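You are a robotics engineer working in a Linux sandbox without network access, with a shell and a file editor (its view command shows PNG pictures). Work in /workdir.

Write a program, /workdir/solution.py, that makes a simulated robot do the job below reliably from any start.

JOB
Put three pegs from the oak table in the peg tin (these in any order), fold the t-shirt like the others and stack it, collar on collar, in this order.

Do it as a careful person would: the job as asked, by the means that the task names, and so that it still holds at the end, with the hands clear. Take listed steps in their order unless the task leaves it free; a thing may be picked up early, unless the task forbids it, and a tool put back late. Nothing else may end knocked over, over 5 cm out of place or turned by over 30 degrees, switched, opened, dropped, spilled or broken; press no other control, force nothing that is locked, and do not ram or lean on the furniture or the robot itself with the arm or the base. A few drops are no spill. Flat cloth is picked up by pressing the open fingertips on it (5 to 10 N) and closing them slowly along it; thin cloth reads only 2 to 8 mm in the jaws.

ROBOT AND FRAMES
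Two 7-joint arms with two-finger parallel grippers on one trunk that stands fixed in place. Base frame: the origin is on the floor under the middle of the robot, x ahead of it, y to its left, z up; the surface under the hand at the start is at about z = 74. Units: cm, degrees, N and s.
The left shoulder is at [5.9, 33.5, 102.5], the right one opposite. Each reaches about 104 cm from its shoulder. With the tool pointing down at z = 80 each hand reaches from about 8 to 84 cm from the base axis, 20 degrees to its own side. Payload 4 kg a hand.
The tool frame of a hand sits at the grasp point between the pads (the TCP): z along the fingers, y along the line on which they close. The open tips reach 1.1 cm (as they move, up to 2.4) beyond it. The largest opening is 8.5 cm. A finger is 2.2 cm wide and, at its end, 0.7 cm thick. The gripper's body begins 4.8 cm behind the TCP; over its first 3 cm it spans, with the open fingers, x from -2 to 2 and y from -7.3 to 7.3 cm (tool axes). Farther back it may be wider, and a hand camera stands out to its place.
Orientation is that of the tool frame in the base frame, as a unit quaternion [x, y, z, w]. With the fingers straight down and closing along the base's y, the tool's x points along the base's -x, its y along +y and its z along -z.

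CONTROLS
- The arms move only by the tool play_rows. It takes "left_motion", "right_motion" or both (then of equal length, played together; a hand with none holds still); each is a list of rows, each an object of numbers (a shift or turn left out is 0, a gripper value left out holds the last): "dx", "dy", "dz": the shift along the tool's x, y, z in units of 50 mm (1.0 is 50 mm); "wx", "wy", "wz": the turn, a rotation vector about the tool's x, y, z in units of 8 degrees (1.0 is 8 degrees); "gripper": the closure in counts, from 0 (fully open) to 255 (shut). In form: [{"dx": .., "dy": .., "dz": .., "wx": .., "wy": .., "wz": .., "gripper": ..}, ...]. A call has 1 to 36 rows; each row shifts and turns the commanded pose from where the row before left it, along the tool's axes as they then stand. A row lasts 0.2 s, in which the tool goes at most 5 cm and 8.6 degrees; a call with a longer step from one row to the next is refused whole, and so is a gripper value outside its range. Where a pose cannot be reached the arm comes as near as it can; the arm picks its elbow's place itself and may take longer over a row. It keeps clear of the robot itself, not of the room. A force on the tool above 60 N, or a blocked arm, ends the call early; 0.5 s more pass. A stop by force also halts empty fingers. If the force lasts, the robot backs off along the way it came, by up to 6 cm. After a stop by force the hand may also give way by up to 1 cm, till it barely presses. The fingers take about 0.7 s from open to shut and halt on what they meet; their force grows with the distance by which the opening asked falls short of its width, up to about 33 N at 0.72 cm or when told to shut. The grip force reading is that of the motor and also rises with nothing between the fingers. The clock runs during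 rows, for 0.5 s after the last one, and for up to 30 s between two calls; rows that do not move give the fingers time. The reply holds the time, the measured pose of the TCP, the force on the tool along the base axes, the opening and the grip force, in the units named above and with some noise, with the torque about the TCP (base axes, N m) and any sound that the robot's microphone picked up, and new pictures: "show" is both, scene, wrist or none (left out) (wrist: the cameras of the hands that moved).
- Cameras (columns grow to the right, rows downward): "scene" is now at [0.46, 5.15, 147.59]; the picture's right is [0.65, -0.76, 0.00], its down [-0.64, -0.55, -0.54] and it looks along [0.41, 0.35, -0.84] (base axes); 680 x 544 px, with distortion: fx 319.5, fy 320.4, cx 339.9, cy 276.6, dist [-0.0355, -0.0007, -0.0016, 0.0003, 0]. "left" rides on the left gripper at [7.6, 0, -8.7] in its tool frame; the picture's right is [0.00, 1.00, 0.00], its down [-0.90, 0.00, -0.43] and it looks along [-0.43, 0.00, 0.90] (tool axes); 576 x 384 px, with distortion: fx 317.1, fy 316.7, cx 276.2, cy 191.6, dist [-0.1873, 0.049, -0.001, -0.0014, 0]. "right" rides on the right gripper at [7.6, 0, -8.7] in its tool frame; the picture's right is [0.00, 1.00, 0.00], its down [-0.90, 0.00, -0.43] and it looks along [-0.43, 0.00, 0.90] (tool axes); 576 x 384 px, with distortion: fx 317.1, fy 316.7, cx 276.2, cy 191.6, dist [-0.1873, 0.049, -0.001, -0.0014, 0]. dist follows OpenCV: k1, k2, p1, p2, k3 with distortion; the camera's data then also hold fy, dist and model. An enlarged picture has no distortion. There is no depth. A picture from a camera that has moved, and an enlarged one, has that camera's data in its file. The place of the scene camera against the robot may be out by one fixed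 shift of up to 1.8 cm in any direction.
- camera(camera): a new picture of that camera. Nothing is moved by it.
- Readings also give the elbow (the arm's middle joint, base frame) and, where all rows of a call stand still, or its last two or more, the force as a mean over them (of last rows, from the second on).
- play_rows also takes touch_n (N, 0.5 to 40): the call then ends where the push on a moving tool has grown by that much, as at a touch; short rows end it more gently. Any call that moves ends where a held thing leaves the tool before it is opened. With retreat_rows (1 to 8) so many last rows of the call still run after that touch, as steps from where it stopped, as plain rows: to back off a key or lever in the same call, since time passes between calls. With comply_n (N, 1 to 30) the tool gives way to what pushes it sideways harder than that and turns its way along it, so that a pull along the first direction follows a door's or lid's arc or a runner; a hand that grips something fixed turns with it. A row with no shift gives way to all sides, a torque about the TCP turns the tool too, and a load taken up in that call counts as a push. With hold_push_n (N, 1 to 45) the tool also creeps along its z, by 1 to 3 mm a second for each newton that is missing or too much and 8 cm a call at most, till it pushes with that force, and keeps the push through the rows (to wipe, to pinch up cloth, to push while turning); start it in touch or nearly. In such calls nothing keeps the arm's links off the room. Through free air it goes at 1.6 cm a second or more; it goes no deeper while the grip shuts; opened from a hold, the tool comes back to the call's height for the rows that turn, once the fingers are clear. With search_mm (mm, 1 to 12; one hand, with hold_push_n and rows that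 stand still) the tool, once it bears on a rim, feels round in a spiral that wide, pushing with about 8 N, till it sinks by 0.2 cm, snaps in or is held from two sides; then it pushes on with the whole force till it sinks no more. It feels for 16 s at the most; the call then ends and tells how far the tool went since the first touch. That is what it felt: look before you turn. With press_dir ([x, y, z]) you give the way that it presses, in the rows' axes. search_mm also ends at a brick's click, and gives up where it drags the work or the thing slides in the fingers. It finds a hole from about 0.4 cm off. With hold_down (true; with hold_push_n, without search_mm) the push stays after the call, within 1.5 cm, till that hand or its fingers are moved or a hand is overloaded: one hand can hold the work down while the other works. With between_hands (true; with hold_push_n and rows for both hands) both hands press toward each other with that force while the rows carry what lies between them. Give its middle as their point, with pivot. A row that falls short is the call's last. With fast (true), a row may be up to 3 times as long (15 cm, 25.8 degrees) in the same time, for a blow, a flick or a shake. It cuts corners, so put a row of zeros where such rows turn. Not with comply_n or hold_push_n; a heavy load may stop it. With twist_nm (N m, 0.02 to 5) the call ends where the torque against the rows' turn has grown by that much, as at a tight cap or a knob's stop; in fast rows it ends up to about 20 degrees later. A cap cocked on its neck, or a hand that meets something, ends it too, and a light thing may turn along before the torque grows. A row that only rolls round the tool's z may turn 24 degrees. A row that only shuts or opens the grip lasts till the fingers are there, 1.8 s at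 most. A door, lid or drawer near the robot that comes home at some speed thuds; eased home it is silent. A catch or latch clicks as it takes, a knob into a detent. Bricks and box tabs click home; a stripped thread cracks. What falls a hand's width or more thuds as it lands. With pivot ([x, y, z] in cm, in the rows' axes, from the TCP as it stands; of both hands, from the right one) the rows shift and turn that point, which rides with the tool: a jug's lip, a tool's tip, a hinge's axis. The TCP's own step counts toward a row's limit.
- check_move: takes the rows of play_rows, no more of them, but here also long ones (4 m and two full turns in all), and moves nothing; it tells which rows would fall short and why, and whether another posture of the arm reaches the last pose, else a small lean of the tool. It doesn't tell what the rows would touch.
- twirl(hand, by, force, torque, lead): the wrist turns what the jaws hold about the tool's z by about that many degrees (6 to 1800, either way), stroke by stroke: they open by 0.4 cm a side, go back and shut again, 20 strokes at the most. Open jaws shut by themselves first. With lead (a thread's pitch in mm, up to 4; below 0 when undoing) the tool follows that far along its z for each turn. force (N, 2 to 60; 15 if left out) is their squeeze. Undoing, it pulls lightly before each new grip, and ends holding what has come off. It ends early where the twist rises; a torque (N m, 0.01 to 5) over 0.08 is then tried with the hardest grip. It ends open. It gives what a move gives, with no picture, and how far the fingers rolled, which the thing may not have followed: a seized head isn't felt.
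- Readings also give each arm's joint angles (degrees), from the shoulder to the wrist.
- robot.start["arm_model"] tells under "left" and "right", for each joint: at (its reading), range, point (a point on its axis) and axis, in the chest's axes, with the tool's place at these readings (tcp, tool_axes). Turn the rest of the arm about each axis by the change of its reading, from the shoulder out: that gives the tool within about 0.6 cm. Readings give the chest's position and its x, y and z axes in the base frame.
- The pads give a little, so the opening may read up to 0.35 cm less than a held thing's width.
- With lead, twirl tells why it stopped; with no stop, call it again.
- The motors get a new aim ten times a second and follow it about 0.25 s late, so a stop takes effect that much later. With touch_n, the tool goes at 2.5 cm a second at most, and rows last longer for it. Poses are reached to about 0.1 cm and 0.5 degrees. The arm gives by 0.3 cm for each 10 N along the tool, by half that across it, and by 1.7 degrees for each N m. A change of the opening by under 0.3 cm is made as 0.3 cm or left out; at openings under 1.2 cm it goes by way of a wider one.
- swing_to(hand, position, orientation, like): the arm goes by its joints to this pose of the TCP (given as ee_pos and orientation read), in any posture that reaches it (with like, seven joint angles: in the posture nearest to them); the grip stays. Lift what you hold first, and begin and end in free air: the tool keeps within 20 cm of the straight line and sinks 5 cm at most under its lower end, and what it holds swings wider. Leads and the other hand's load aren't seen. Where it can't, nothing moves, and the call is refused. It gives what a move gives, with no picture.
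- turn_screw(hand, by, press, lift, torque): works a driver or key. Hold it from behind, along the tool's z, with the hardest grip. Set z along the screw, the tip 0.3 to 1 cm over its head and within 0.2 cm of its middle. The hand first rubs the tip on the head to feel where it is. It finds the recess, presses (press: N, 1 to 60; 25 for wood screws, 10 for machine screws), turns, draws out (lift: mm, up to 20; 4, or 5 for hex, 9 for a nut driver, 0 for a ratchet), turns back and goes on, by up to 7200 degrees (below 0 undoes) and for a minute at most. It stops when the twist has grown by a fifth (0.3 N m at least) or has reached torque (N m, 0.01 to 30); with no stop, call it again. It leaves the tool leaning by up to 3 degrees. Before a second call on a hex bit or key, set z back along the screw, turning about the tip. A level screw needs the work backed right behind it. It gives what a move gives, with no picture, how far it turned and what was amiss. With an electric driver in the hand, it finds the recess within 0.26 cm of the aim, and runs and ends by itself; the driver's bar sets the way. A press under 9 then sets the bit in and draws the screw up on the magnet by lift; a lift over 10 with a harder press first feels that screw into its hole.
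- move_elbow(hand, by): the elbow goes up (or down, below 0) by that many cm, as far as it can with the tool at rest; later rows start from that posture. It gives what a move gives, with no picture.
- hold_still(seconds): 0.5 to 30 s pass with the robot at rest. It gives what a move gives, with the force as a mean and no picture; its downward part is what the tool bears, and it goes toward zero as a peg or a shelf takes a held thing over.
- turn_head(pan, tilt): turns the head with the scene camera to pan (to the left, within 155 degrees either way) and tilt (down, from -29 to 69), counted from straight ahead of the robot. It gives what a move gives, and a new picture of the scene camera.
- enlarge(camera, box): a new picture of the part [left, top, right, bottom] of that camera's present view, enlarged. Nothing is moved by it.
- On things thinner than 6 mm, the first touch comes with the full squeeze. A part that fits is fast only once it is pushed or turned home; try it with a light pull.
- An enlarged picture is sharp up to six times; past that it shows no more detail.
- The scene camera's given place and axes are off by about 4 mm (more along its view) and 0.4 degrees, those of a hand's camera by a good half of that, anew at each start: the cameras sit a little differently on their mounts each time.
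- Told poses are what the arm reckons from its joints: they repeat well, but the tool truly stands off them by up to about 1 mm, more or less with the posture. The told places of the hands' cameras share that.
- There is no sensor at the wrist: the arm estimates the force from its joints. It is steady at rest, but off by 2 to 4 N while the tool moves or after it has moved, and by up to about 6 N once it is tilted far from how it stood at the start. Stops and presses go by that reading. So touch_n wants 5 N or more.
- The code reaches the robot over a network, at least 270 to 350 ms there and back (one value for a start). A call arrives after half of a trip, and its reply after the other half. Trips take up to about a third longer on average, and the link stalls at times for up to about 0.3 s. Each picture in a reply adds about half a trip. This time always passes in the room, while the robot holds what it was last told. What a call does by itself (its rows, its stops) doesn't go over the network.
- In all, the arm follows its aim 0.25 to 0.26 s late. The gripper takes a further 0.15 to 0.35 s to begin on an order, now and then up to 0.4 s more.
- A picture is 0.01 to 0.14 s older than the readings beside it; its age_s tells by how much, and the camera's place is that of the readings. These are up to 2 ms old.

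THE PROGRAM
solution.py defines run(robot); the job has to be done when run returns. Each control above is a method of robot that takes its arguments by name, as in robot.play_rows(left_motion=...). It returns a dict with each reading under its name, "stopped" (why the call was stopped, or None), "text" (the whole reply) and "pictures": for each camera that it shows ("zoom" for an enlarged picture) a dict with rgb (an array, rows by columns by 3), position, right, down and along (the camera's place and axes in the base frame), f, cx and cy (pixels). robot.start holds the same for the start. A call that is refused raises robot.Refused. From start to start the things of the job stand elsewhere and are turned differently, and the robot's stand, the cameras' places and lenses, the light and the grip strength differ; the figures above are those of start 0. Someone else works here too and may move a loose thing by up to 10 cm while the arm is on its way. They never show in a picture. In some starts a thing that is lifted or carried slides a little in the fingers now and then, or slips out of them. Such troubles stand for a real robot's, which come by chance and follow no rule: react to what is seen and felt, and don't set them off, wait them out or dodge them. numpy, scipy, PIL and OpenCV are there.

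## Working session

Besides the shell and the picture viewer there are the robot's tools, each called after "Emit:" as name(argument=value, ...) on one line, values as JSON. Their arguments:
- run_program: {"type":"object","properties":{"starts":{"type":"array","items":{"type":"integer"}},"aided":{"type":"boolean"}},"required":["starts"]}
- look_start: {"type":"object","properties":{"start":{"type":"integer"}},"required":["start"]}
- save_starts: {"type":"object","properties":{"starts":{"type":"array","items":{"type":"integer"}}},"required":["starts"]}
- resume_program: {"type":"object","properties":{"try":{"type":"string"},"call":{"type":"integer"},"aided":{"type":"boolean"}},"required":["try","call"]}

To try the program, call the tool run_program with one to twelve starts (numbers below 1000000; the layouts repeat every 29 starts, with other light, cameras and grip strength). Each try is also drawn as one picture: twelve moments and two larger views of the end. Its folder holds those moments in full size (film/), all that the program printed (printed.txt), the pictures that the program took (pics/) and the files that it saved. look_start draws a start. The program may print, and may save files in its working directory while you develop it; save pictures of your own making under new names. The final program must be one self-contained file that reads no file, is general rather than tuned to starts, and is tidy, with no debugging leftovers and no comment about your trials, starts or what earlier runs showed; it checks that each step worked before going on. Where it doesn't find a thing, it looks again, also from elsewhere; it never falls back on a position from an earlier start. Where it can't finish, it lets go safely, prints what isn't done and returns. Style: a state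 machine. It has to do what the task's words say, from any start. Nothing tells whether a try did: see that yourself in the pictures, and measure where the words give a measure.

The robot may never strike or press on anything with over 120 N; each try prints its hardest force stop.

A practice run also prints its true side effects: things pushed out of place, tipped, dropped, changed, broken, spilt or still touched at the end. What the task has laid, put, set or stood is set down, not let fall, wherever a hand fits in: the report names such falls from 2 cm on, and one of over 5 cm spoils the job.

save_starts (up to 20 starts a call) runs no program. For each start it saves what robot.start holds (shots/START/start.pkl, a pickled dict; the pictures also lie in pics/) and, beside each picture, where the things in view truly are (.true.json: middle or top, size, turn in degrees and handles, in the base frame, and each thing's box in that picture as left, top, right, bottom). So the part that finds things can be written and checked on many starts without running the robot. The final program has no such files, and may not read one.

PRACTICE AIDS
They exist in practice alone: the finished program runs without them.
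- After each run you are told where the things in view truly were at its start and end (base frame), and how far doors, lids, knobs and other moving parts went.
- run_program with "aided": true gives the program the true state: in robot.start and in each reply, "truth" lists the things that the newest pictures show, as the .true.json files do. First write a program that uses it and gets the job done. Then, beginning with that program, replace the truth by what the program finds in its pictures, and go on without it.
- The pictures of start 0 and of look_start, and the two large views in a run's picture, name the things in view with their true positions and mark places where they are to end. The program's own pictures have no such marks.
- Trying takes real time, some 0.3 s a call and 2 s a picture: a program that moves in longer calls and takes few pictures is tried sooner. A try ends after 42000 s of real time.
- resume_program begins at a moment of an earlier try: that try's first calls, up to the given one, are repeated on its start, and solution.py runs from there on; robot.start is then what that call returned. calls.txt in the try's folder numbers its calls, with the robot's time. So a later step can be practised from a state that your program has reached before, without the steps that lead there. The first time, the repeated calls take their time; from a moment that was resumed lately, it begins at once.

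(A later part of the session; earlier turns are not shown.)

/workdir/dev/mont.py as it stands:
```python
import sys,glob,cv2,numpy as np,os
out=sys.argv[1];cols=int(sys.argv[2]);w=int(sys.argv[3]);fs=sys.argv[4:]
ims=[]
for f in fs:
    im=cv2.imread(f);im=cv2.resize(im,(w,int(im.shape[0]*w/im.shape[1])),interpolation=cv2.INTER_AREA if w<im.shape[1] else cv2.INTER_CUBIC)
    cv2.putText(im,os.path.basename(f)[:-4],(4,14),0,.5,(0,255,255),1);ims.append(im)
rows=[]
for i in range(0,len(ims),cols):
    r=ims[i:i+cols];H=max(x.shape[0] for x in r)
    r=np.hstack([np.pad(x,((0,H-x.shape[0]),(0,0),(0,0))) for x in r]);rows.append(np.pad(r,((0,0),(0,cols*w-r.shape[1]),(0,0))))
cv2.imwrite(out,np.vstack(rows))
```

View /workdir/tmp/a.png

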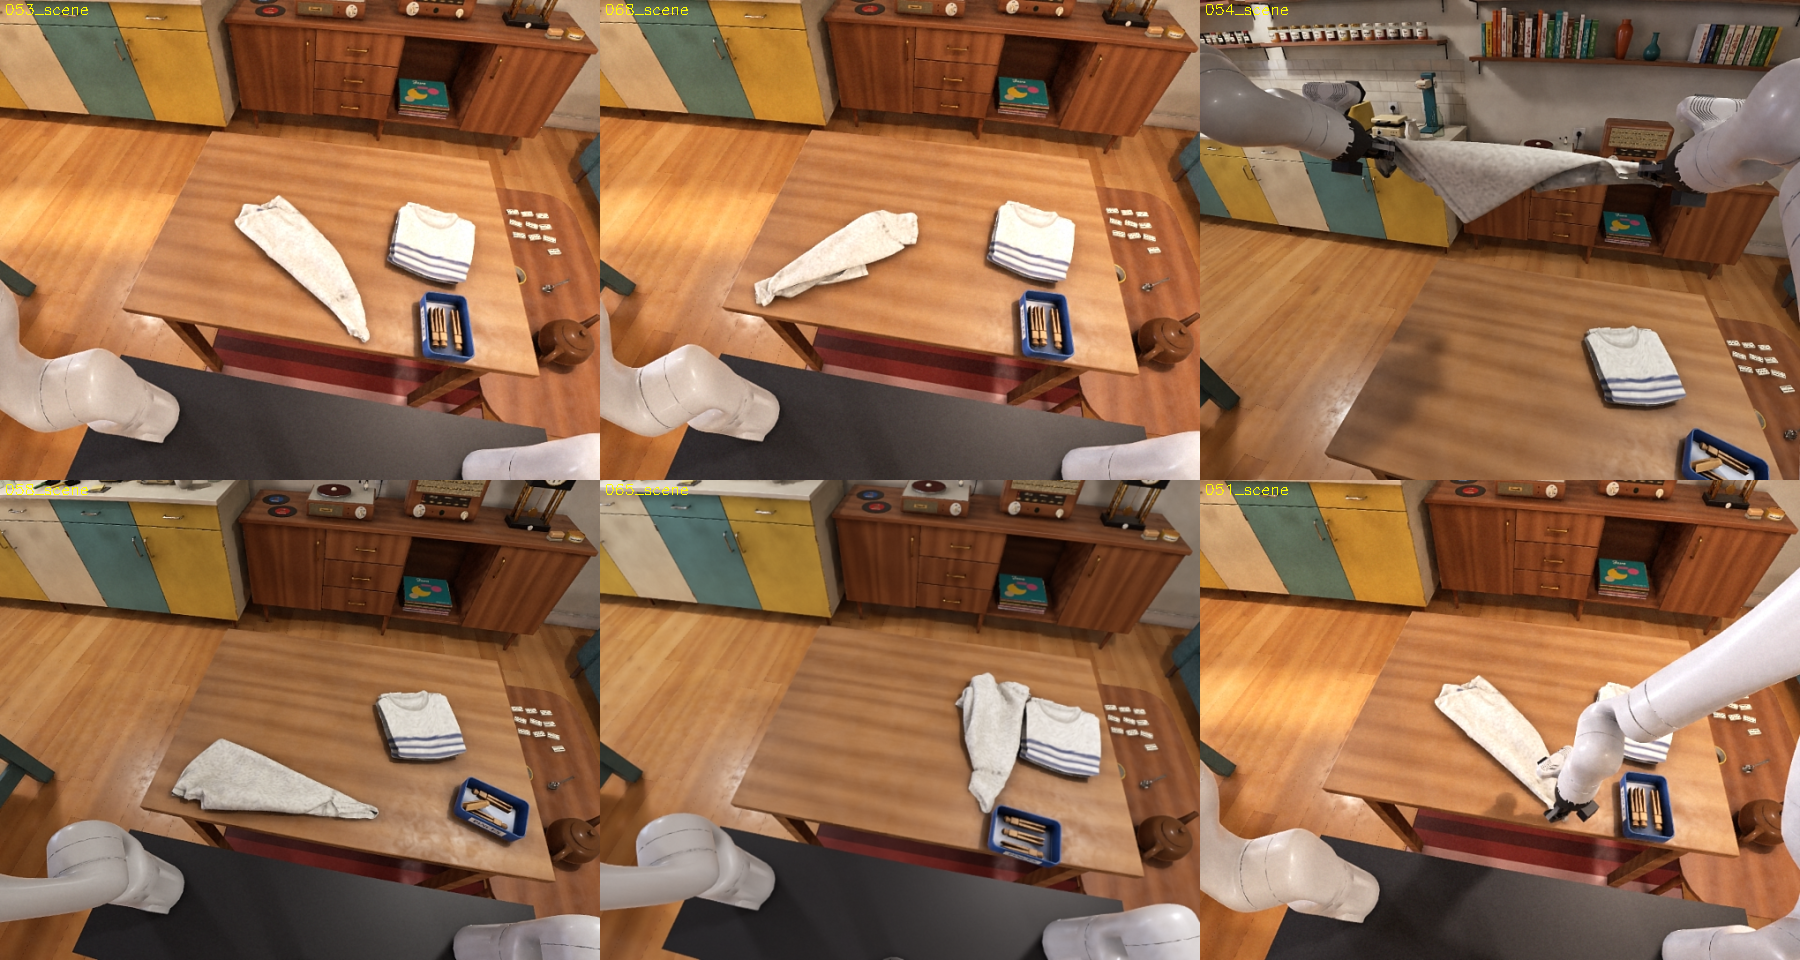

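```bash
cd /workdir; cat > dev/lay.py <<'E'
import json,glob,numpy as np,pickle,cv2
def things(s):
    out={}
    for f in sorted(glob.glob(f'shots/{s}/pics/*.true.json')):
        for t in json.load(open(f))['things']: out[(t['name'],tuple(t.get('centre',t.get('top'))))]=t
    return list(out.values())
def topview(pic,js,z=74,sc=3):
    c=json.load(open(js));im=cv2.imread(pic)
    xs=np.arange(115,5,-1/sc);ys=np.arange(90,-90,-1/sc);Y,X=np.meshgrid(ys,xs)
    P=np.dstack([X,Y,X*0+z])-c['position'];u=P@c['right'];v=P@c['down'];w=P@c['along'];u/=w;v/=w
    k=c['dist'];r=u*u+v*v;g=1+k[0]*r+k[1]*r*r
    mx=c['cx']+c['f']*(u*g+2*k[2]*u*v+k[3]*(r+2*u*u));my=c['cy']+c['fy']*(v*g+k[2]*(r+2*v*v)+2*k[3]*u*v)
    mx[(w<0)|(r>3)]=-1
    return cv2.remap(im,mx.astype('f'),my.astype('f'),cv2.INTER_LINEAR)
if __name__=='__main__':
    ims=[]
    for s in range(29):
        T=things(s);g=lambda n:[t for t in T if t['name']==n]
        print(s,'pile',[(t['centre'][:2],t['yaw']) for t in g('folded white t-shirt')][:1],'tin',[(t['centre'][:2],t['yaw']) for t in g('peg tin')],'shirt',[t['centre'][:2] for t in g('white t-shirt')],'pegs',[t['centre'][:2] for t in g('peg')])
        im=topview(f'shots/{s}/pics/000_scene.png',f'shots/{s}/pics/000_scene.json',sc=2)
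        for y in (33.5,-33.5):
            for r in (71,90): cv2.circle(im,(int((90-y)*2),int((115-6)*2)),r*2,(0,255,0) if r==71 else (255,255,0),1)
        cv2.putText(im,str(s),(4,16),0,.6,(0,255,255),2);ims.append(im)
    ims.append(ims[0]*0)
    cv2.imwrite('tmp/a.png',np.vstack([np.hstack(ims[i:i+5]) for i in range(0,30,5)]))
E
python dev/lay.py
```

```text
0 pile [([53.3, 4.1], -91.0)] tin [([30.6, 2.0], -85.0)] shirt [[50.5, 38.8]] pegs [[63.9, 52.8], [39.4, 29.0], [30.6, 27.2]]
1 pile [([64.3, -52.7], -87.0)] tin [([40.9, -53.2], 109.0)] shirt [[60.1, -0.7]] pegs [[41.2, 20.7], [36.6, -6.3], [77.8, -23.9]]
2 pile [([60.8, -52.9], -78.0)] tin [([38.4, -56.4], 85.0)] shirt [[56.5, -12.3]] pegs [[31.4, -27.2], [38.7, 6.3], [52.1, -31.5]]
3 pile [([68.9, -10.1], -81.0)] tin [([45.0, -13.9], 97.0)] shirt [[55.5, 33.8]] pegs [[60.3, 50.3], [57.2, 11.6], [36.1, 19.3]]
4 pile [([64.6, -24.4], -76.0)] tin [([36.0, -22.2], -76.0)] shirt [[61.0, 14.6]] pegs [[37.7, 22.6], [39.4, -2.0], [67.8, 42.1]]
5 pile [([66.1, 1.9], -109.0)] tin [([35.5, 1.0], -88.0)] shirt [[50.5, 38.8]] pegs [[66.5, 24.8], [38.9, 33.4], [29.4, 48.8]]
6 pile [([61.3, -13.2], -61.0)] tin [([40.1, 14.0], 94.0)] shirt [[60.5, 28.8]] pegs [[67.9, 11.5], [51.2, 44.5], [79.2, 25.7]]
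7 pile [([52.2, -21.2], -88.0)] tin [([29.4, -28.5], -95.0)] shirt [[54.7, 10.3]] pegs [[60.0, 40.7], [34.3, -0.2], [28.6, 14.9]]
8 pile [([64.0, -33.1], -92.0)] tin [([43.7, -23.7], -90.0)] shirt [[61.8, 19.8]] pegs [[53.5, 33.4], [43.6, -38.3], [72.4, -13.6]]
9 pile [([58.7, -46.0], -94.0)] tin [([65.4, -25.3], 167.0)] shirt [[54.2, 0.9]] pegs [[39.5, -18.8], [27.5, -23.4], [61.8, 20.3]]
10 pile [] tin [([50.7, -14.8], -85.0)] shirt [[60.5, 28.8]] pegs [[65.7, 50.7], [67.7, 15.5], [45.3, 19.6]]
11 pile [([65.1, -29.3], -99.0)] tin [([59.6, -8.3], 163.0)] shirt [[66.3, 17.0]] pegs [[56.2, 35.3], [37.9, -28.4], [44.4, 14.6]]
12 pile [([63.8, -31.0], -64.0)] tin [([36.2, -23.0], -120.0)] shirt [[51.4, 11.8]] pegs [[59.9, -11.4], [59.7, 28.0], [40.3, -7.8]]
13 pile [([56.8, -31.2], -87.0)] tin [([34.1, -14.4], -60.0)] shirt [[52.2, 11.6]] pegs [[35.4, 15.8], [53.0, 28.4], [53.1, -9.4]]
14 pile [([59.2, -23.0], -76.0)] tin [([36.0, -39.2], -110.0)] shirt [[54.9, 11.5]] pegs [[33.5, -3.2], [35.9, 20.6], [51.7, 31.8]]
15 pile [([67.5, -18.4], -100.0)] tin [([41.3, -19.3], -101.0)] shirt [[61.7, 11.2]] pegs [[46.4, 33.5], [41.2, -43.4], [38.7, 14.0]]
16 pile [([56.0, -33.1], -102.0)] tin [([31.2, -23.8], -98.0)] shirt [[50.5, 8.8]] pegs [[29.5, -3.0], [48.3, -13.4], [46.9, 28.9]]
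17 pile [([58.9, -25.1], -102.0)] tin [([34.6, -26.1], -179.0)] shirt [[57.8, 13.8]] pegs [[50.5, -6.0], [69.8, 29.1], [64.5, -5.4]]
18 pile [([47.7, 35.6], 115.0)] tin [] shirt [[64.3, -6.8]] pegs [[75.1, 17.8], [86.8, -8.1], [55.6, -21.2]]
19 pile [([56.6, -36.7], -98.0)] tin [([33.2, -25.5], -96.0)] shirt [[53.8, 13.2]] pegs [[59.2, 37.3], [35.8, -2.1], [62.0, -15.6]]
20 pile [([55.8, -29.1], -95.0)] tin [([32.4, -33.1], -104.0)] shirt [[52.4, 16.0]] pegs [[28.1, -1.7], [43.7, 35.7], [49.7, -3.9]]
21 pile [([55.9, -34.0], -65.0)] tin [([30.1, -36.3], -88.0)] shirt [[53.3, 14.6]] pegs [[55.3, 39.5], [29.6, 5.1], [36.7, -8.0]]
22 pile [([63.8, -27.1], -93.0)] tin [([49.7, 0.3], 14.0)] shirt [[65.1, 23.2]] pegs [[74.2, 40.0], [42.6, 17.0], [73.9, 0.4]]
23 pile [] tin [] shirt [[66.0, 36.3]] pegs [[63.9, 59.3], [75.0, 11.8], [46.9, 35.3]]
24 pile [([48.6, -36.8], -79.0)] tin [([42.7, -10.5], 50.0)] shirt [[52.8, 15.9]] pegs [[29.5, -21.5], [27.1, -0.5], [36.3, 21.5]]
25 pile [([63.4, -38.1], -108.0)] tin [([36.3, -33.2], 102.0)] shirt [[56.0, 2.7]] pegs [[41.7, 31.0], [26.9, 2.6], [47.6, -10.1]]
26 pile [([54.9, -4.3], -96.0)] tin [([32.8, 4.9], 103.0)] shirt [[46.9, 42.1]] pegs [[57.6, 54.3], [47.8, 22.8], [38.0, 33.3]]
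27 pile [] tin [] shirt [[55.5, 23.8]] pegs [[56.3, 39.7], [44.2, 9.0], [54.7, 7.3]]
28 pile [([67.0, -19.1], -81.0)] tin [([46.4, -16.5], -88.0)] shirt [[61.0, 26.9]] pegs [[72.7, 10.3], [43.1, 12.8], [41.1, 39.4]]
```

View /workdir/tmp/a.png

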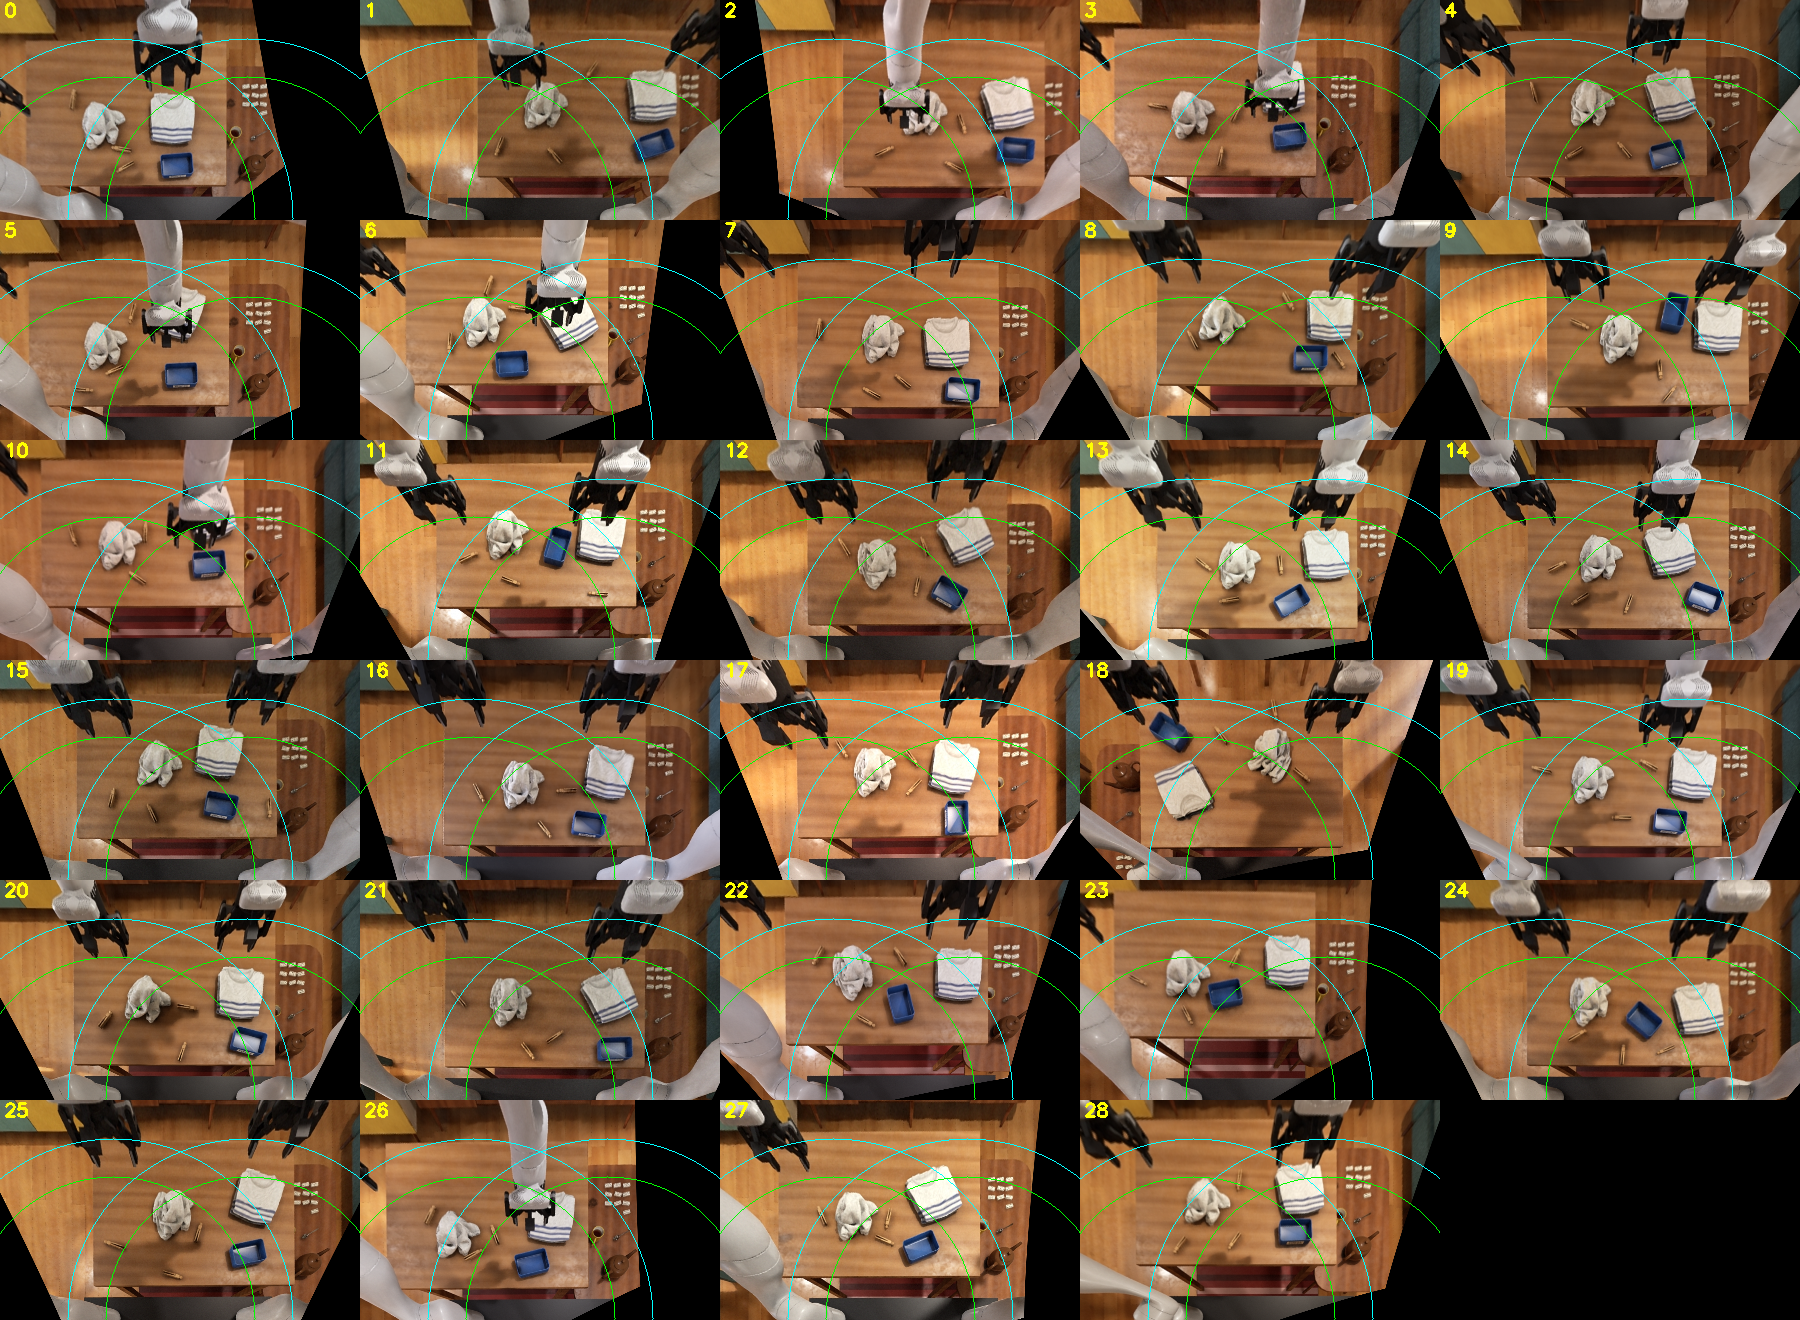

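```bash
cd /workdir; python dev/mont.py tmp/a.png 3 640 runs/006_start17/pics/072_zoom.png runs/006_start14/pics/062_zoom.png runs/006_start19/pics/069_zoom.png runs/006_start19/pics/049_scene.png runs/006_start20/pics/046_scene.png runs/006_start14/pics/052_scene.png 2>&1 | tail -1; ls runs/006_start19/pics | grep -v json | tr '\n' ' '; python -c "import torch" ; python -c "import sklearn"; which gcc cc clang; nproc; python -V; python -c "import cv2,scipy,numpy;print(cv2.__version__,scipy.__version__,numpy.__version__)"
```

```text
000_left.png 000_right.png 000_scene.png 005_scene.png 006_left.png 010_left.png 014_left.png 018_right.png 022_right.png 026_right.png 029_right.png 033_right.png 037_right.png 044_right.png 046_right.png 049_scene.png 050_left.png 051_left.png 053_left.png 053_scene.png 054_scene.png 055_scene.png 056_scene.png 057_scene.png 058_scene.png 059_scene.png 060_scene.png 061_scene.png 063_scene.png 064_left.png 064_right.png 065_scene.png 069_zoom.png 2
Python 3.13.15
4.12.0 1.16.1 2.3.5Traceback (most recent call last):
  File "<string>", line 1, in <module>
    import torch
ModuleNotFoundError: No module named 'torch'
Traceback (most recent call last):
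  File "<string>", line 1, in <module>
    import sklearn
ModuleNotFoundError: No module named 'sklearn'
which: no gcc in (/usr/local/sbin:/usr/local/bin:/usr/sbin:/usr/bin:/sbin:/bin)
which: no cc in (/usr/local/sbin:/usr/local/bin:/usr/sbin:/usr/bin:/sbin:/bin)
which: no clang in (/usr/local/sbin:/usr/local/bin:/usr/sbin:/usr/bin:/sbin:/bin)
```

View /workdir/tmp/a.png

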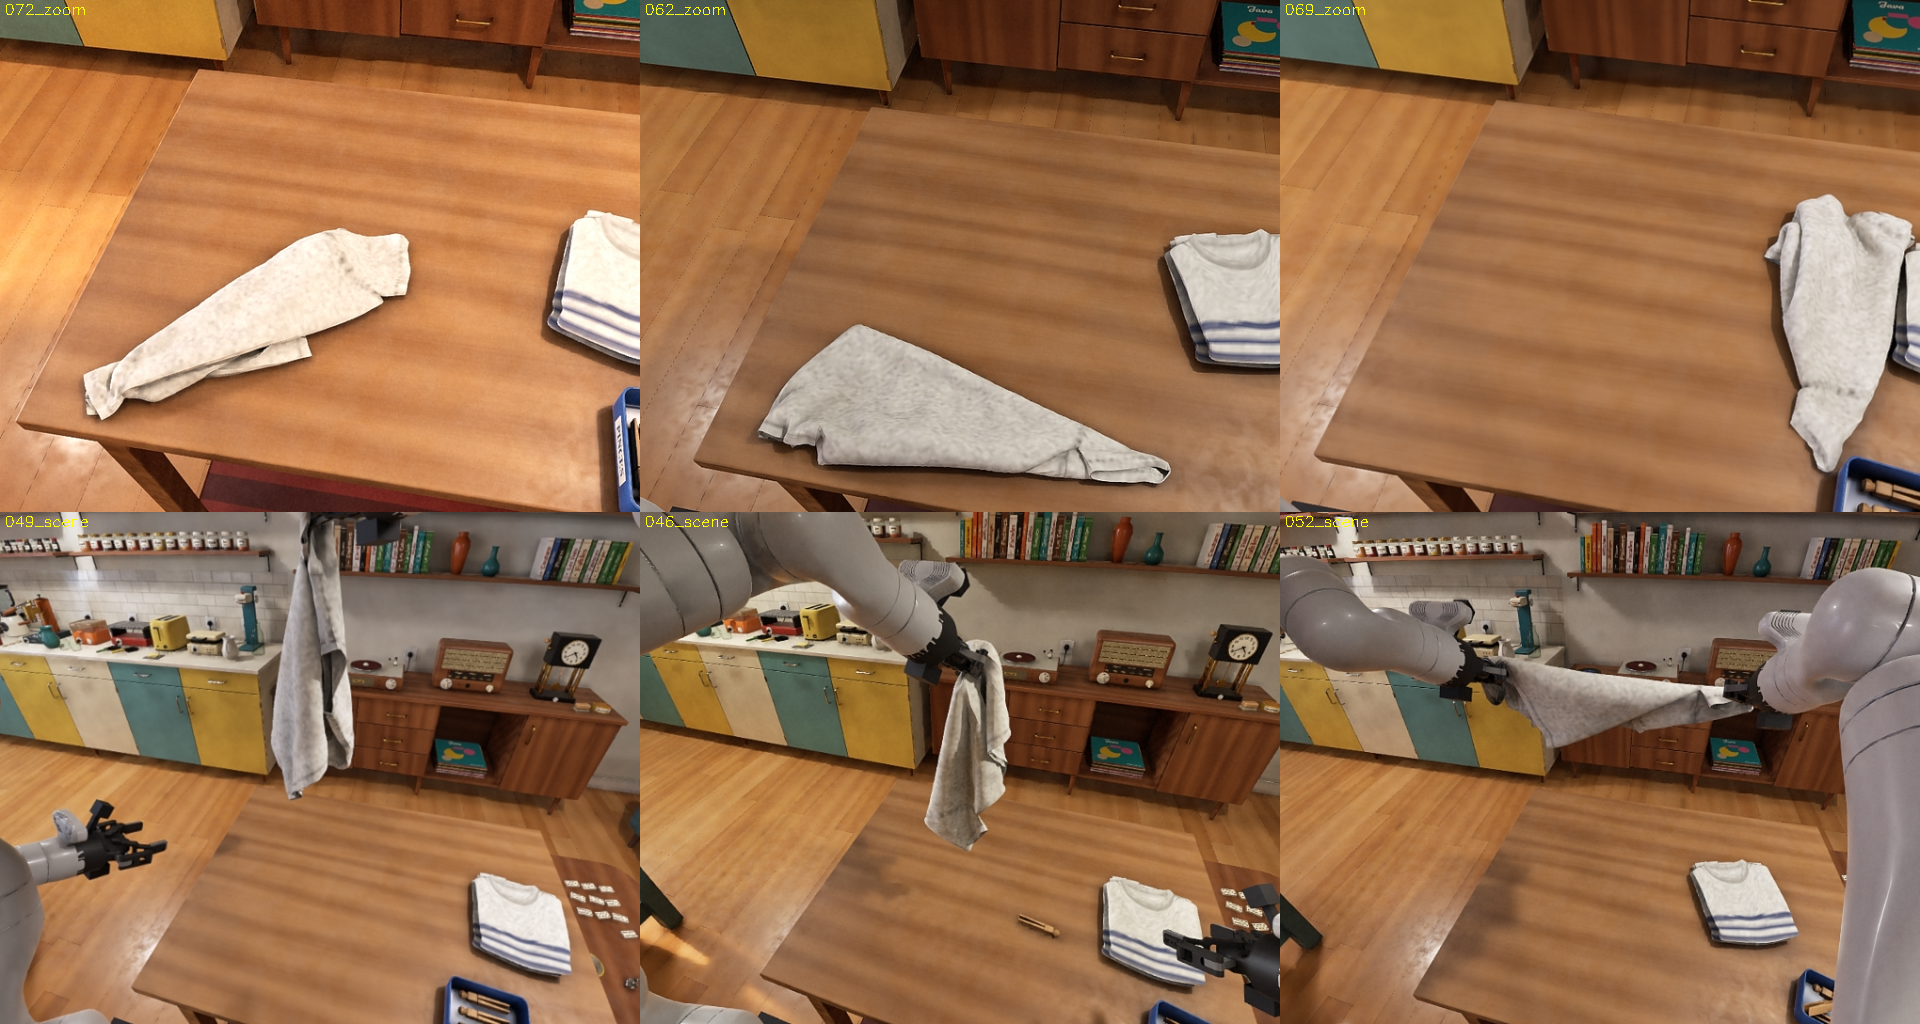

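```bash
cd /workdir; python - <<'E'
import pickle,numpy as np
s=pickle.load(open('shots/0/start.pkl','rb'))
print({k:(v if k not in('pictures','text','arm_model') else '...') for k,v in s.items()})
print(s['arm_model']['left'])
print({k:(v if k!='rgb' else v.shape) for k,v in s['pictures']['scene'].items()})
print([pickle.load(open(f'shots/{i}/start.pkl','rb'))['chest position'] for i in range(0,29,4)])
r=pickle.load(open('runs/006_start17/st004.pkl','rb'));print(r['text']);print(r.keys())
import glob
for f in sorted(glob.glob('runs/006_start17/st*.pkl')):
    r=pickle.load(open(f,'rb'));print(f[-9:],r['left_ee_pos'],r['left_joint angles'],r['right_ee_pos'],r['right_joint angles'])
E
sed -n 1,40p runs/006_start17/calls.txt | cut -c1-150; grep -n -A3 "hold_push\|creep\|pushes" runs/006_start17/log.txt | head -20; sed -n '/EXP/,$p' runs/006_start17/log.txt | grep -v SHIRT | cut -c1-170
```

```text
{'stopped': None, 'text': '...', 't': 0.0, 'left_ee_pos': [34.75, 52.09, 103.94], 'left_orientation': [0.001, 1.0, 0.0, 0.0], 'left_contact_force': [0.0, 0.0, 0.0], 'left_ft_torque': [0.0, 0.0, 0.0], 'left_opening': 8.51, 'left_finger_force': 0.0, 'left_joint angles': [-11.6, 6.0, 25.0, 102.0, -2.7, 72.6, -142.7], 'left_elbow': [10.4, 34.5, 144.3], 'right_ee_pos': [37.13, 5.75, 109.45], 'right_orientation': [0.0, 1.0, 0.0, 0.0], 'right_contact_force': [0.0, 0.0, 0.0], 'right_ft_torque': [0.0, 0.0, 0.0], 'right_opening': 8.51, 'right_finger_force': 0.0, 'right_joint angles': [51.6, 25.7, 1.0, 64.2, -0.4, 90.1, 129.3], 'right_elbow': [17.8, -19.0, 140.42], 'chest position': [-0.01, -0.0, 102.48], 'chest axes': [[1.0, 0.0, 0.0], [0.0, 1.0, 0.0], [0.0, 0.0, 1.0]], 'head pan, tilt': [40.3, 57.6], 'pictures': '...', 'arm_model': '...'}
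{'at': [-11.57, 5.96, 24.96, 102.0, -2.68, 72.6, -142.71], 'range': [[-175.0, 175.0], [-126.0, 126.0], [-175.0, 175.0], [2.0, 145.0], [-175.0, 175.0], [-117.0, 117.0], [-175.0, 175.0]], 'point': [[6.0, 33.0, -12.84], [5.89, 33.53, 0.0], [7.9, 34.59, 20.92], [10.42, 34.51, 41.82], [26.64, 46.03, 35.57], [34.71, 52.13, 32.4], [34.73, 52.11, 15.66]], 'axis': [[0.0, 0.0, -1.0], [-0.2006, 0.9797, 0.0], [0.1017, 0.0208, 0.9946], [-0.593, 0.804, 0.0438], [0.7602, 0.577, -0.2988], [-0.6048, 0.7964, -0.0008], [0.0007, -0.0004, -1.0]], 'slides': [False, False, False, False, False, False, False], 'tcp': [34.74, 52.1, 1.45], 'tool_axes': [[-1.0, 0.0013, -0.0007], [0.0013, 1.0, -0.0004], [0.0007, -0.0004, -1.0]]}
{'position': array([  0.46,   5.15, 147.59]), 'right': array([ 0.6471, -0.7624,  0.    ]), 'down': array([-0.644 , -0.5467, -0.5352]), 'along': array([ 0.408 ,  0.3463, -0.8448]), 'f': 319.5, 'cx': 339.9, 'cy': 276.6, 'fy': 320.4, 'dist': array([-0.0355, -0.0007, -0.0016,  0.0003,  0.    ]), 'model': 'radial', 'age_s': 0.046, 'rgb': (544, 680, 3)}
[[-0.01, -0.0, 102.48], [-0.0, -0.01, 102.48], [-0.0, -0.02, 102.49], [0.01, 0.01, 102.49], [0.0, 0.0, 102.48], [-0.0, -0.02, 102.48], [-0.0, 0.01, 102.48], [0.01, 0.0, 102.47]]
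t: 23.4
left_ee_pos: [15.32, 68.28, 112.0]
left_orientation: [0.793, 0.609, -0.001, 0.0]
left_contact_force: [-1.7, 0.1, 1.6]
left_ft_torque: [0.06, -0.36, 0.08]
left_opening: 8.52
left_finger_force: 0.1
left_joint angles: [-79.7, 7.2, -5.1, 85.1, 0.7, 87.8, -0.4]
left_elbow: [6.4, 38.2, 144.2]
right_ee_pos: [50.55, -6.15, 86.27]
right_orientation: [0.927, -0.375, 0.001, 0.002]
right_contact_force: [-1.3, 2.3, -0.2]
right_ft_torque: [-0.28, -0.12, -0.1]
right_opening: 4.92
right_finger_force: 0.0
right_joint angles: [16.0, 41.8, -25.8, 85.6, 20.4, 57.5, -91.2]
right_elbow: [32.91, -25.9, 134.0]
right joints allow a turn about the tool's z of: [140.0, -300.0]
chest position: [0.0, 0.03, 102.5]
chest axes: [[1.0, 0.0, 0.0], [0.0, 1.0, 0.0], [0.0, 0.0, 1.0]]
head pan, tilt: [-0.1, 55.1]
dict_keys(['stopped', 'text', 't', 'left_ee_pos', 'left_orientation', 'left_contact_force', 'left_ft_torque', 'left_opening', 'left_finger_force', 'left_joint angles', 'left_elbow', 'right_ee_pos', 'right_orientation', 'right_contact_force', 'right_ft_torque', 'right_opening', 'right_finger_force', 'right_joint angles', 'right_elbow', 'chest position', 'chest axes', 'head pan, tilt', 'truth', 'pictures', 'arm_model', "right joints allow a turn about the tool's z of"])
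st003.pkl [15.32, 68.28, 111.99] [-79.7, 7.2, -5.1, 85.1, 0.7, 87.8, -0.4] [15.33, -68.29, 111.98] [-74.5, 7.0, 1.3, 85.3, -0.4, 87.8, 1.0]
st004.pkl [15.32, 68.28, 112.0] [-79.7, 7.2, -5.1, 85.1, 0.7, 87.8, -0.4] [50.55, -6.15, 86.27] [16.0, 41.8, -25.8, 85.6, 20.4, 57.5, -91.2]
st007.pkl [15.34, 68.27, 111.99] [-79.7, 7.2, -5.1, 85.1, 0.7, 87.8, -0.4] [34.58, -23.88, 85.19] [-14.8, 23.6, -40.9, 128.1, 25.6, 36.5, -43.7]
st010.pkl [15.32, 68.28, 111.99] [-79.7, 7.2, -5.1, 85.1, 0.7, 87.8, -0.4] [34.62, -23.86, 77.06] [0.1, 34.1, -23.6, 133.2, 42.5, 19.7, -59.7]
st012.pkl [69.7, 29.05, 86.56] [-6.1, 56.3, -25.1, 53.6, 21.6, 73.9, -46.5] [15.32, -68.21, 111.99] [-72.5, 6.9, 3.5, 85.5, -0.6, 87.8, 0.8]
st015.pkl [34.56, -28.32, 85.53] [57.2, 63.5, -27.6, 40.1, 25.2, 80.2, -75.7] [15.33, -68.2, 112.0] [-72.5, 6.8, 3.5, 85.5, -0.6, 87.8, 0.8]
st018.pkl [34.61, -28.81, 80.28] [56.4, 65.8, -26.5, 44.9, 24.8, 71.8, -76.7] [15.32, -68.21, 112.0] [-72.5, 6.9, 3.5, 85.5, -0.6, 87.8, 0.9]
st020.pkl [15.43, 68.17, 112.5] [-25.3, 9.2, 60.1, 86.1, -7.8, 89.2, 10.1] [64.38, -5.49, 86.5] [11.9, 60.2, -38.4, 50.8, 33.5, 77.9, -4.4]
st023.pkl [15.44, 68.18, 112.49] [-25.3, 9.2, 60.1, 86.1, -7.8, 89.3, 10.1] [34.45, -26.01, 85.14] [-15.1, 21.2, -35.8, 130.0, 22.2, 33.9, -36.5]
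st026.pkl [15.44, 68.17, 112.5] [-25.3, 9.2, 60.0, 86.1, -7.8, 89.2, 10.1] [34.65, -26.11, 78.39] [-3.5, 31.1, -22.3, 133.4, 33.7, 20.8, -47.0]
st030.pkl [42.03, 47.83, 99.93] [56.5, -57.7, 91.7, 137.9, -15.4, 11.6, 88.8] [62.24, 4.16, 76.51] [19.4, 72.6, -46.3, 46.4, 45.7, 73.9, 62.4]
st031.pkl [42.02, 47.83, 99.94] [56.5, -57.7, 91.7, 137.9, -15.4, 11.6, 88.8] [62.34, 4.17, 76.66] [19.7, 72.7, -46.1, 45.4, 45.4, 74.7, 62.8]
st033.pkl [42.03, 47.83, 99.93] [56.5, -57.7, 91.7, 137.9, -15.4, 11.6, 88.7] [54.98, 13.65, 154.64] [19.1, 19.3, -47.3, 41.3, 31.5, 45.5, -12.2]
st035.pkl [15.35, 68.33, 111.98] [-26.3, 9.3, 59.5, 86.9, -8.2, 88.3, 10.7] [30.18, -7.78, 77.0] [26.6, 37.6, -26.6, 124.3, 38.5, 25.9, -37.5]
st036.pkl [15.35, 68.33, 111.98] [-26.3, 9.3, 59.5, 86.9, -8.2, 88.3, 10.7] [30.18, -7.79, 76.94] [26.8, 37.7, -26.4, 124.3, 38.7, 25.8, -37.6]
st037.pkl [15.34, 68.28, 112.01] [-26.2, 9.2, 59.5, 86.9, -8.1, 88.3, 10.6] [15.41, -68.16, 111.97] [-54.4, 6.5, 24.3, 86.4, -2.9, 87.5, 3.7]
st041.pkl [15.34, 68.28, 112.0] [-26.2, 9.2, 59.5, 86.9, -8.1, 88.3, 10.6] [15.43, -68.17, 111.95] [-54.4, 6.6, 24.3, 86.4, -2.9, 87.5, 3.7]
st043.pkl [63.34, 21.69, 76.87] [20.9, 54.5, 19.0, 75.3, -19.1, 53.4, -39.1] [15.43, -68.17, 111.95] [-54.4, 6.6, 24.3, 86.4, -2.9, 87.5, 3.7]
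st044.pkl [63.43, 21.68, 76.95] [20.7, 54.3, 18.8, 75.5, -19.2, 53.1, -38.8] [15.41, -68.18, 111.95] [-54.4, 6.6, 24.3, 86.4, -2.9, 87.5, 3.7]
st046.pkl [55.04, 13.7, 154.57] [49.3, -8.0, 21.3, 67.0, 10.6, 40.9, -6.2] [15.43, -68.17, 111.95] [-54.4, 6.6, 24.3, 86.4, -2.9, 87.5, 3.7]
st048.pkl [30.16, 41.68, 77.15] [-18.5, 29.3, 2.3, 141.5, -7.5, 9.2, 8.9] [15.43, -68.17, 111.95] [-54.4, 6.6, 24.3, 86.4, -2.9, 87.5, 3.7]
st049.pkl [30.17, 41.71, 77.08] [-18.6, 29.5, 2.1, 141.6, -7.5, 9.0, 8.9] [15.43, -68.17, 111.95] [-54.4, 6.6, 24.3, 86.4, -2.9, 87.5, 3.7]
st050.pkl [15.3, 68.24, 111.99] [-42.3, 7.2, 38.9, 86.6, -4.5, 87.8, 5.7] [15.43, -68.17, 111.94] [-54.4, 6.6, 24.3, 86.4, -2.9, 87.5, 3.7]
st054.pkl [15.31, 68.23, 111.99] [-42.2, 7.1, 38.8, 86.6, -4.5, 87.7, 5.8] [15.43, -68.18, 111.95] [-54.4, 6.6, 24.3, 86.4, -2.9, 87.5, 3.7]
1 7.1 s swing_to
2 15.4 s swing_to
3 16.8 s turn_head
4 23.4 s play_rows
5 25.4 s play_rows
6 27.7 s play_rows
7 32.1 s play_rows
8 33.5 s play_rows
9 35.8 s play_rows
10 37.4 s play_rows
11 42.5 s play_rows
12 47.6 s play_rows
13 49.5 s play_rows
14 51.6 s play_rows
15 56.7 s play_rows
16 58.3 s play_rows
17 59.7 s play_rows
18 61.2 s play_rows
19 67.9 s play_rows
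20 73.9 s play_rows
21 75.8 s play_rows
22 77.5 s play_rows
23 81.1 s play_rows
24 82.7 s play_rows
25 84.3 s play_rows
26 85.6 s play_rows
27 90.4 s play_rows
28 95.6 s play_rows
29 100.0 s play_rows
30 101.8 s play_rows
31 110.3 s play_rows
32 115.4 s play_rows
33 117.0 s turn_head
34 124.5 s play_rows
35 126.1 s turn_head
36 128.0 s play_rows
37 133.8 s play_rows
38 135.8 s hold_still
39 137.7 s hold_still
40 139.5 s hold_still
EXP 5
#28 play_rows t=95.6 real=231 l:[42.03, 47.82, 99.92] F[-3.2, 1.1, -1.3] o8.52 r:[62.53, 3.16, 95.1] F[-0.5, 2.3, 0.4] o8.47 
#29 play_rows t=100.0 real=275 l:[42.03, 47.83, 99.93] F[-3.3, 1.2, -1.3] o8.52 r:[62.11, 4.01, 77.17] F[-0.5, 3.1, 0.7] o4.49 
#30 play_rows t=101.8 real=332 l:[42.03, 47.83, 99.93] F[-3.3, 1.2, -1.4] o8.52 r:[62.24, 4.16, 76.51] F[-2.4, 0.7, 2.7] o4.49 stopped in row 4 (right hand): the force on
     ["stopped in row 4 (right hand): the force on the tool changed by as much as was asked; the commanded pose now lies on the row's line, as far along as the tool got"]
#31 play_rows t=110.3 real=685 l:[42.02, 47.83, 99.94] F[-3.2, 1.3, -1.3] o8.52 r:[62.34, 4.17, 76.66] F[-0.1, 1.8, 7.5] o0.32 
#32 play_rows t=115.4 real=907 l:[42.03, 47.83, 99.92] F[-3.5, 0.9, -1.2] o8.52 r:[55.0, 13.64, 154.55] F[-2.5, 3.4, -0.4] o0.32 
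#33 turn_head t=117.0 real=971 l:[42.03, 47.83, 99.93] F[-3.5, 0.9, -1.2] o8.52 r:[54.98, 13.65, 154.64] F[-3.5, 1.9, -1.1] o0.32 
#34 play_rows t=124.5 real=1307 l:[15.35, 68.33, 111.98] F[-0.5, 0.0, -0.2] o8.52 r:[30.14, -7.8, 76.99] F[-1.5, 2.3, 0.9] o0.32 
#35 turn_head t=126.1 real=1370 l:[15.35, 68.33, 111.98] F[-0.4, 0.0, -0.2] o8.52 r:[30.18, -7.78, 77.0] F[-1.9, 2.2, 0.9] o0.32 
#36 play_rows t=128.0 real=1416 l:[15.35, 68.33, 111.98] F[-0.4, 0.1, -0.2] o8.52 r:[30.18, -7.79, 76.94] F[-2.3, 1.8, -0.1] o4.51 
#37 play_rows t=133.8 real=1460 l:[15.34, 68.28, 112.01] F[-1.4, -0.2, 0.9] o8.52 r:[15.41, -68.16, 111.97] F[-1.3, 3.1, -0.5] o4.51 
#38 hold_still t=135.8 real=1465 l:[15.34, 68.29, 112.0] F[-1.3, -0.2, 0.9] o8.52 r:[15.43, -68.17, 111.95] F[-1.4, 3.0, -0.5] o4.51 
#39 hold_still t=137.7 real=1470 l:[15.34, 68.29, 112.0] F[-1.3, -0.1, 0.8] o8.52 r:[15.43, -68.17, 111.95] F[-1.2, 3.3, -0.5] o4.51 
#40 hold_still t=139.5 real=1475 l:[15.34, 68.28, 112.0] F[-1.4, -0.2, 0.8] o8.52 r:[15.43, -68.17, 111.95] F[-1.4, 3.3, -0.6] o4.51 
#42 play_rows t=144.8 real=1520 l:[63.24, 21.65, 77.09] F[-1.3, 1.8, 1.1] o4.51 r:[15.43, -68.18, 111.94] F[-1.7, 2.4, -0.6] o4.51 
#43 play_rows t=146.4 real=1566 l:[63.34, 21.69, 76.87] F[-2.0, 0.0, 2.6] o4.51 r:[15.43, -68.17, 111.95] F[-1.3, 2.5, -0.5] o4.51 stopped in row 3 (left hand): the force
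     ["stopped in row 3 (left hand): the force on the tool changed by as much as was asked; the commanded pose now lies on the row's line, as far along as the tool got"]
#44 play_rows t=155.0 real=1875 l:[63.43, 21.68, 76.95] F[-2.2, 0.2, 7.8] o0.68 r:[15.41, -68.18, 111.95] F[-1.1, 2.2, -0.6] o4.51 
#45 play_rows t=160.1 real=2027 l:[55.0, 13.67, 154.65] F[-2.8, 1.5, -2.0] o0.24 r:[15.43, -68.17, 111.95] F[-0.6, 2.0, -0.1] o4.51 
#46 turn_head t=161.8 real=2066 l:[55.04, 13.7, 154.57] F[-2.7, 1.4, -2.1] o0.24 r:[15.43, -68.17, 111.95] F[-0.7, 2.0, -0.1] o4.51 
#47 play_rows t=169.1 real=2219 l:[30.1, 41.74, 77.12] F[0.4, 0.0, 1.7] o0.24 r:[15.42, -68.18, 111.94] F[0.2, 0.8, 0.5] o4.51 
#48 turn_head t=170.7 real=2253 l:[30.16, 41.68, 77.15] F[0.2, 0.4, 1.2] o0.24 r:[15.43, -68.17, 111.95] F[0.1, 0.7, 0.4] o4.51 
#49 play_rows t=172.7 real=2300 l:[30.17, 41.71, 77.08] F[-0.1, 0.4, 0.0] o4.49 r:[15.43, -68.17, 111.95] F[0.0, 0.5, 0.5] o4.51 
#50 play_rows t=176.5 real=2342 l:[15.3, 68.24, 111.99] F[-1.6, -0.8, -0.7] o4.49 r:[15.43, -68.17, 111.94] F[0.7, 1.5, 1.4] o4.51 
#51 hold_still t=178.6 real=2347 l:[15.31, 68.24, 111.99] F[-1.8, -0.7, -0.5] o4.49 r:[15.43, -68.18, 111.95] F[0.6, 1.4, 1.3] o4.51 
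#52 hold_still t=180.6 real=2351 l:[15.31, 68.23, 111.99] F[-1.7, -0.7, -0.6] o4.49 r:[15.43, -68.18, 111.95] F[0.9, 1.4, 1.4] o4.51 
#53 hold_still t=182.5 real=2357 l:[15.31, 68.23, 111.99] F[-1.6, -0.7, -0.6] o4.49 r:[15.43, -68.18, 111.95] F[0.5, 1.6, 1.3] o4.51 
```

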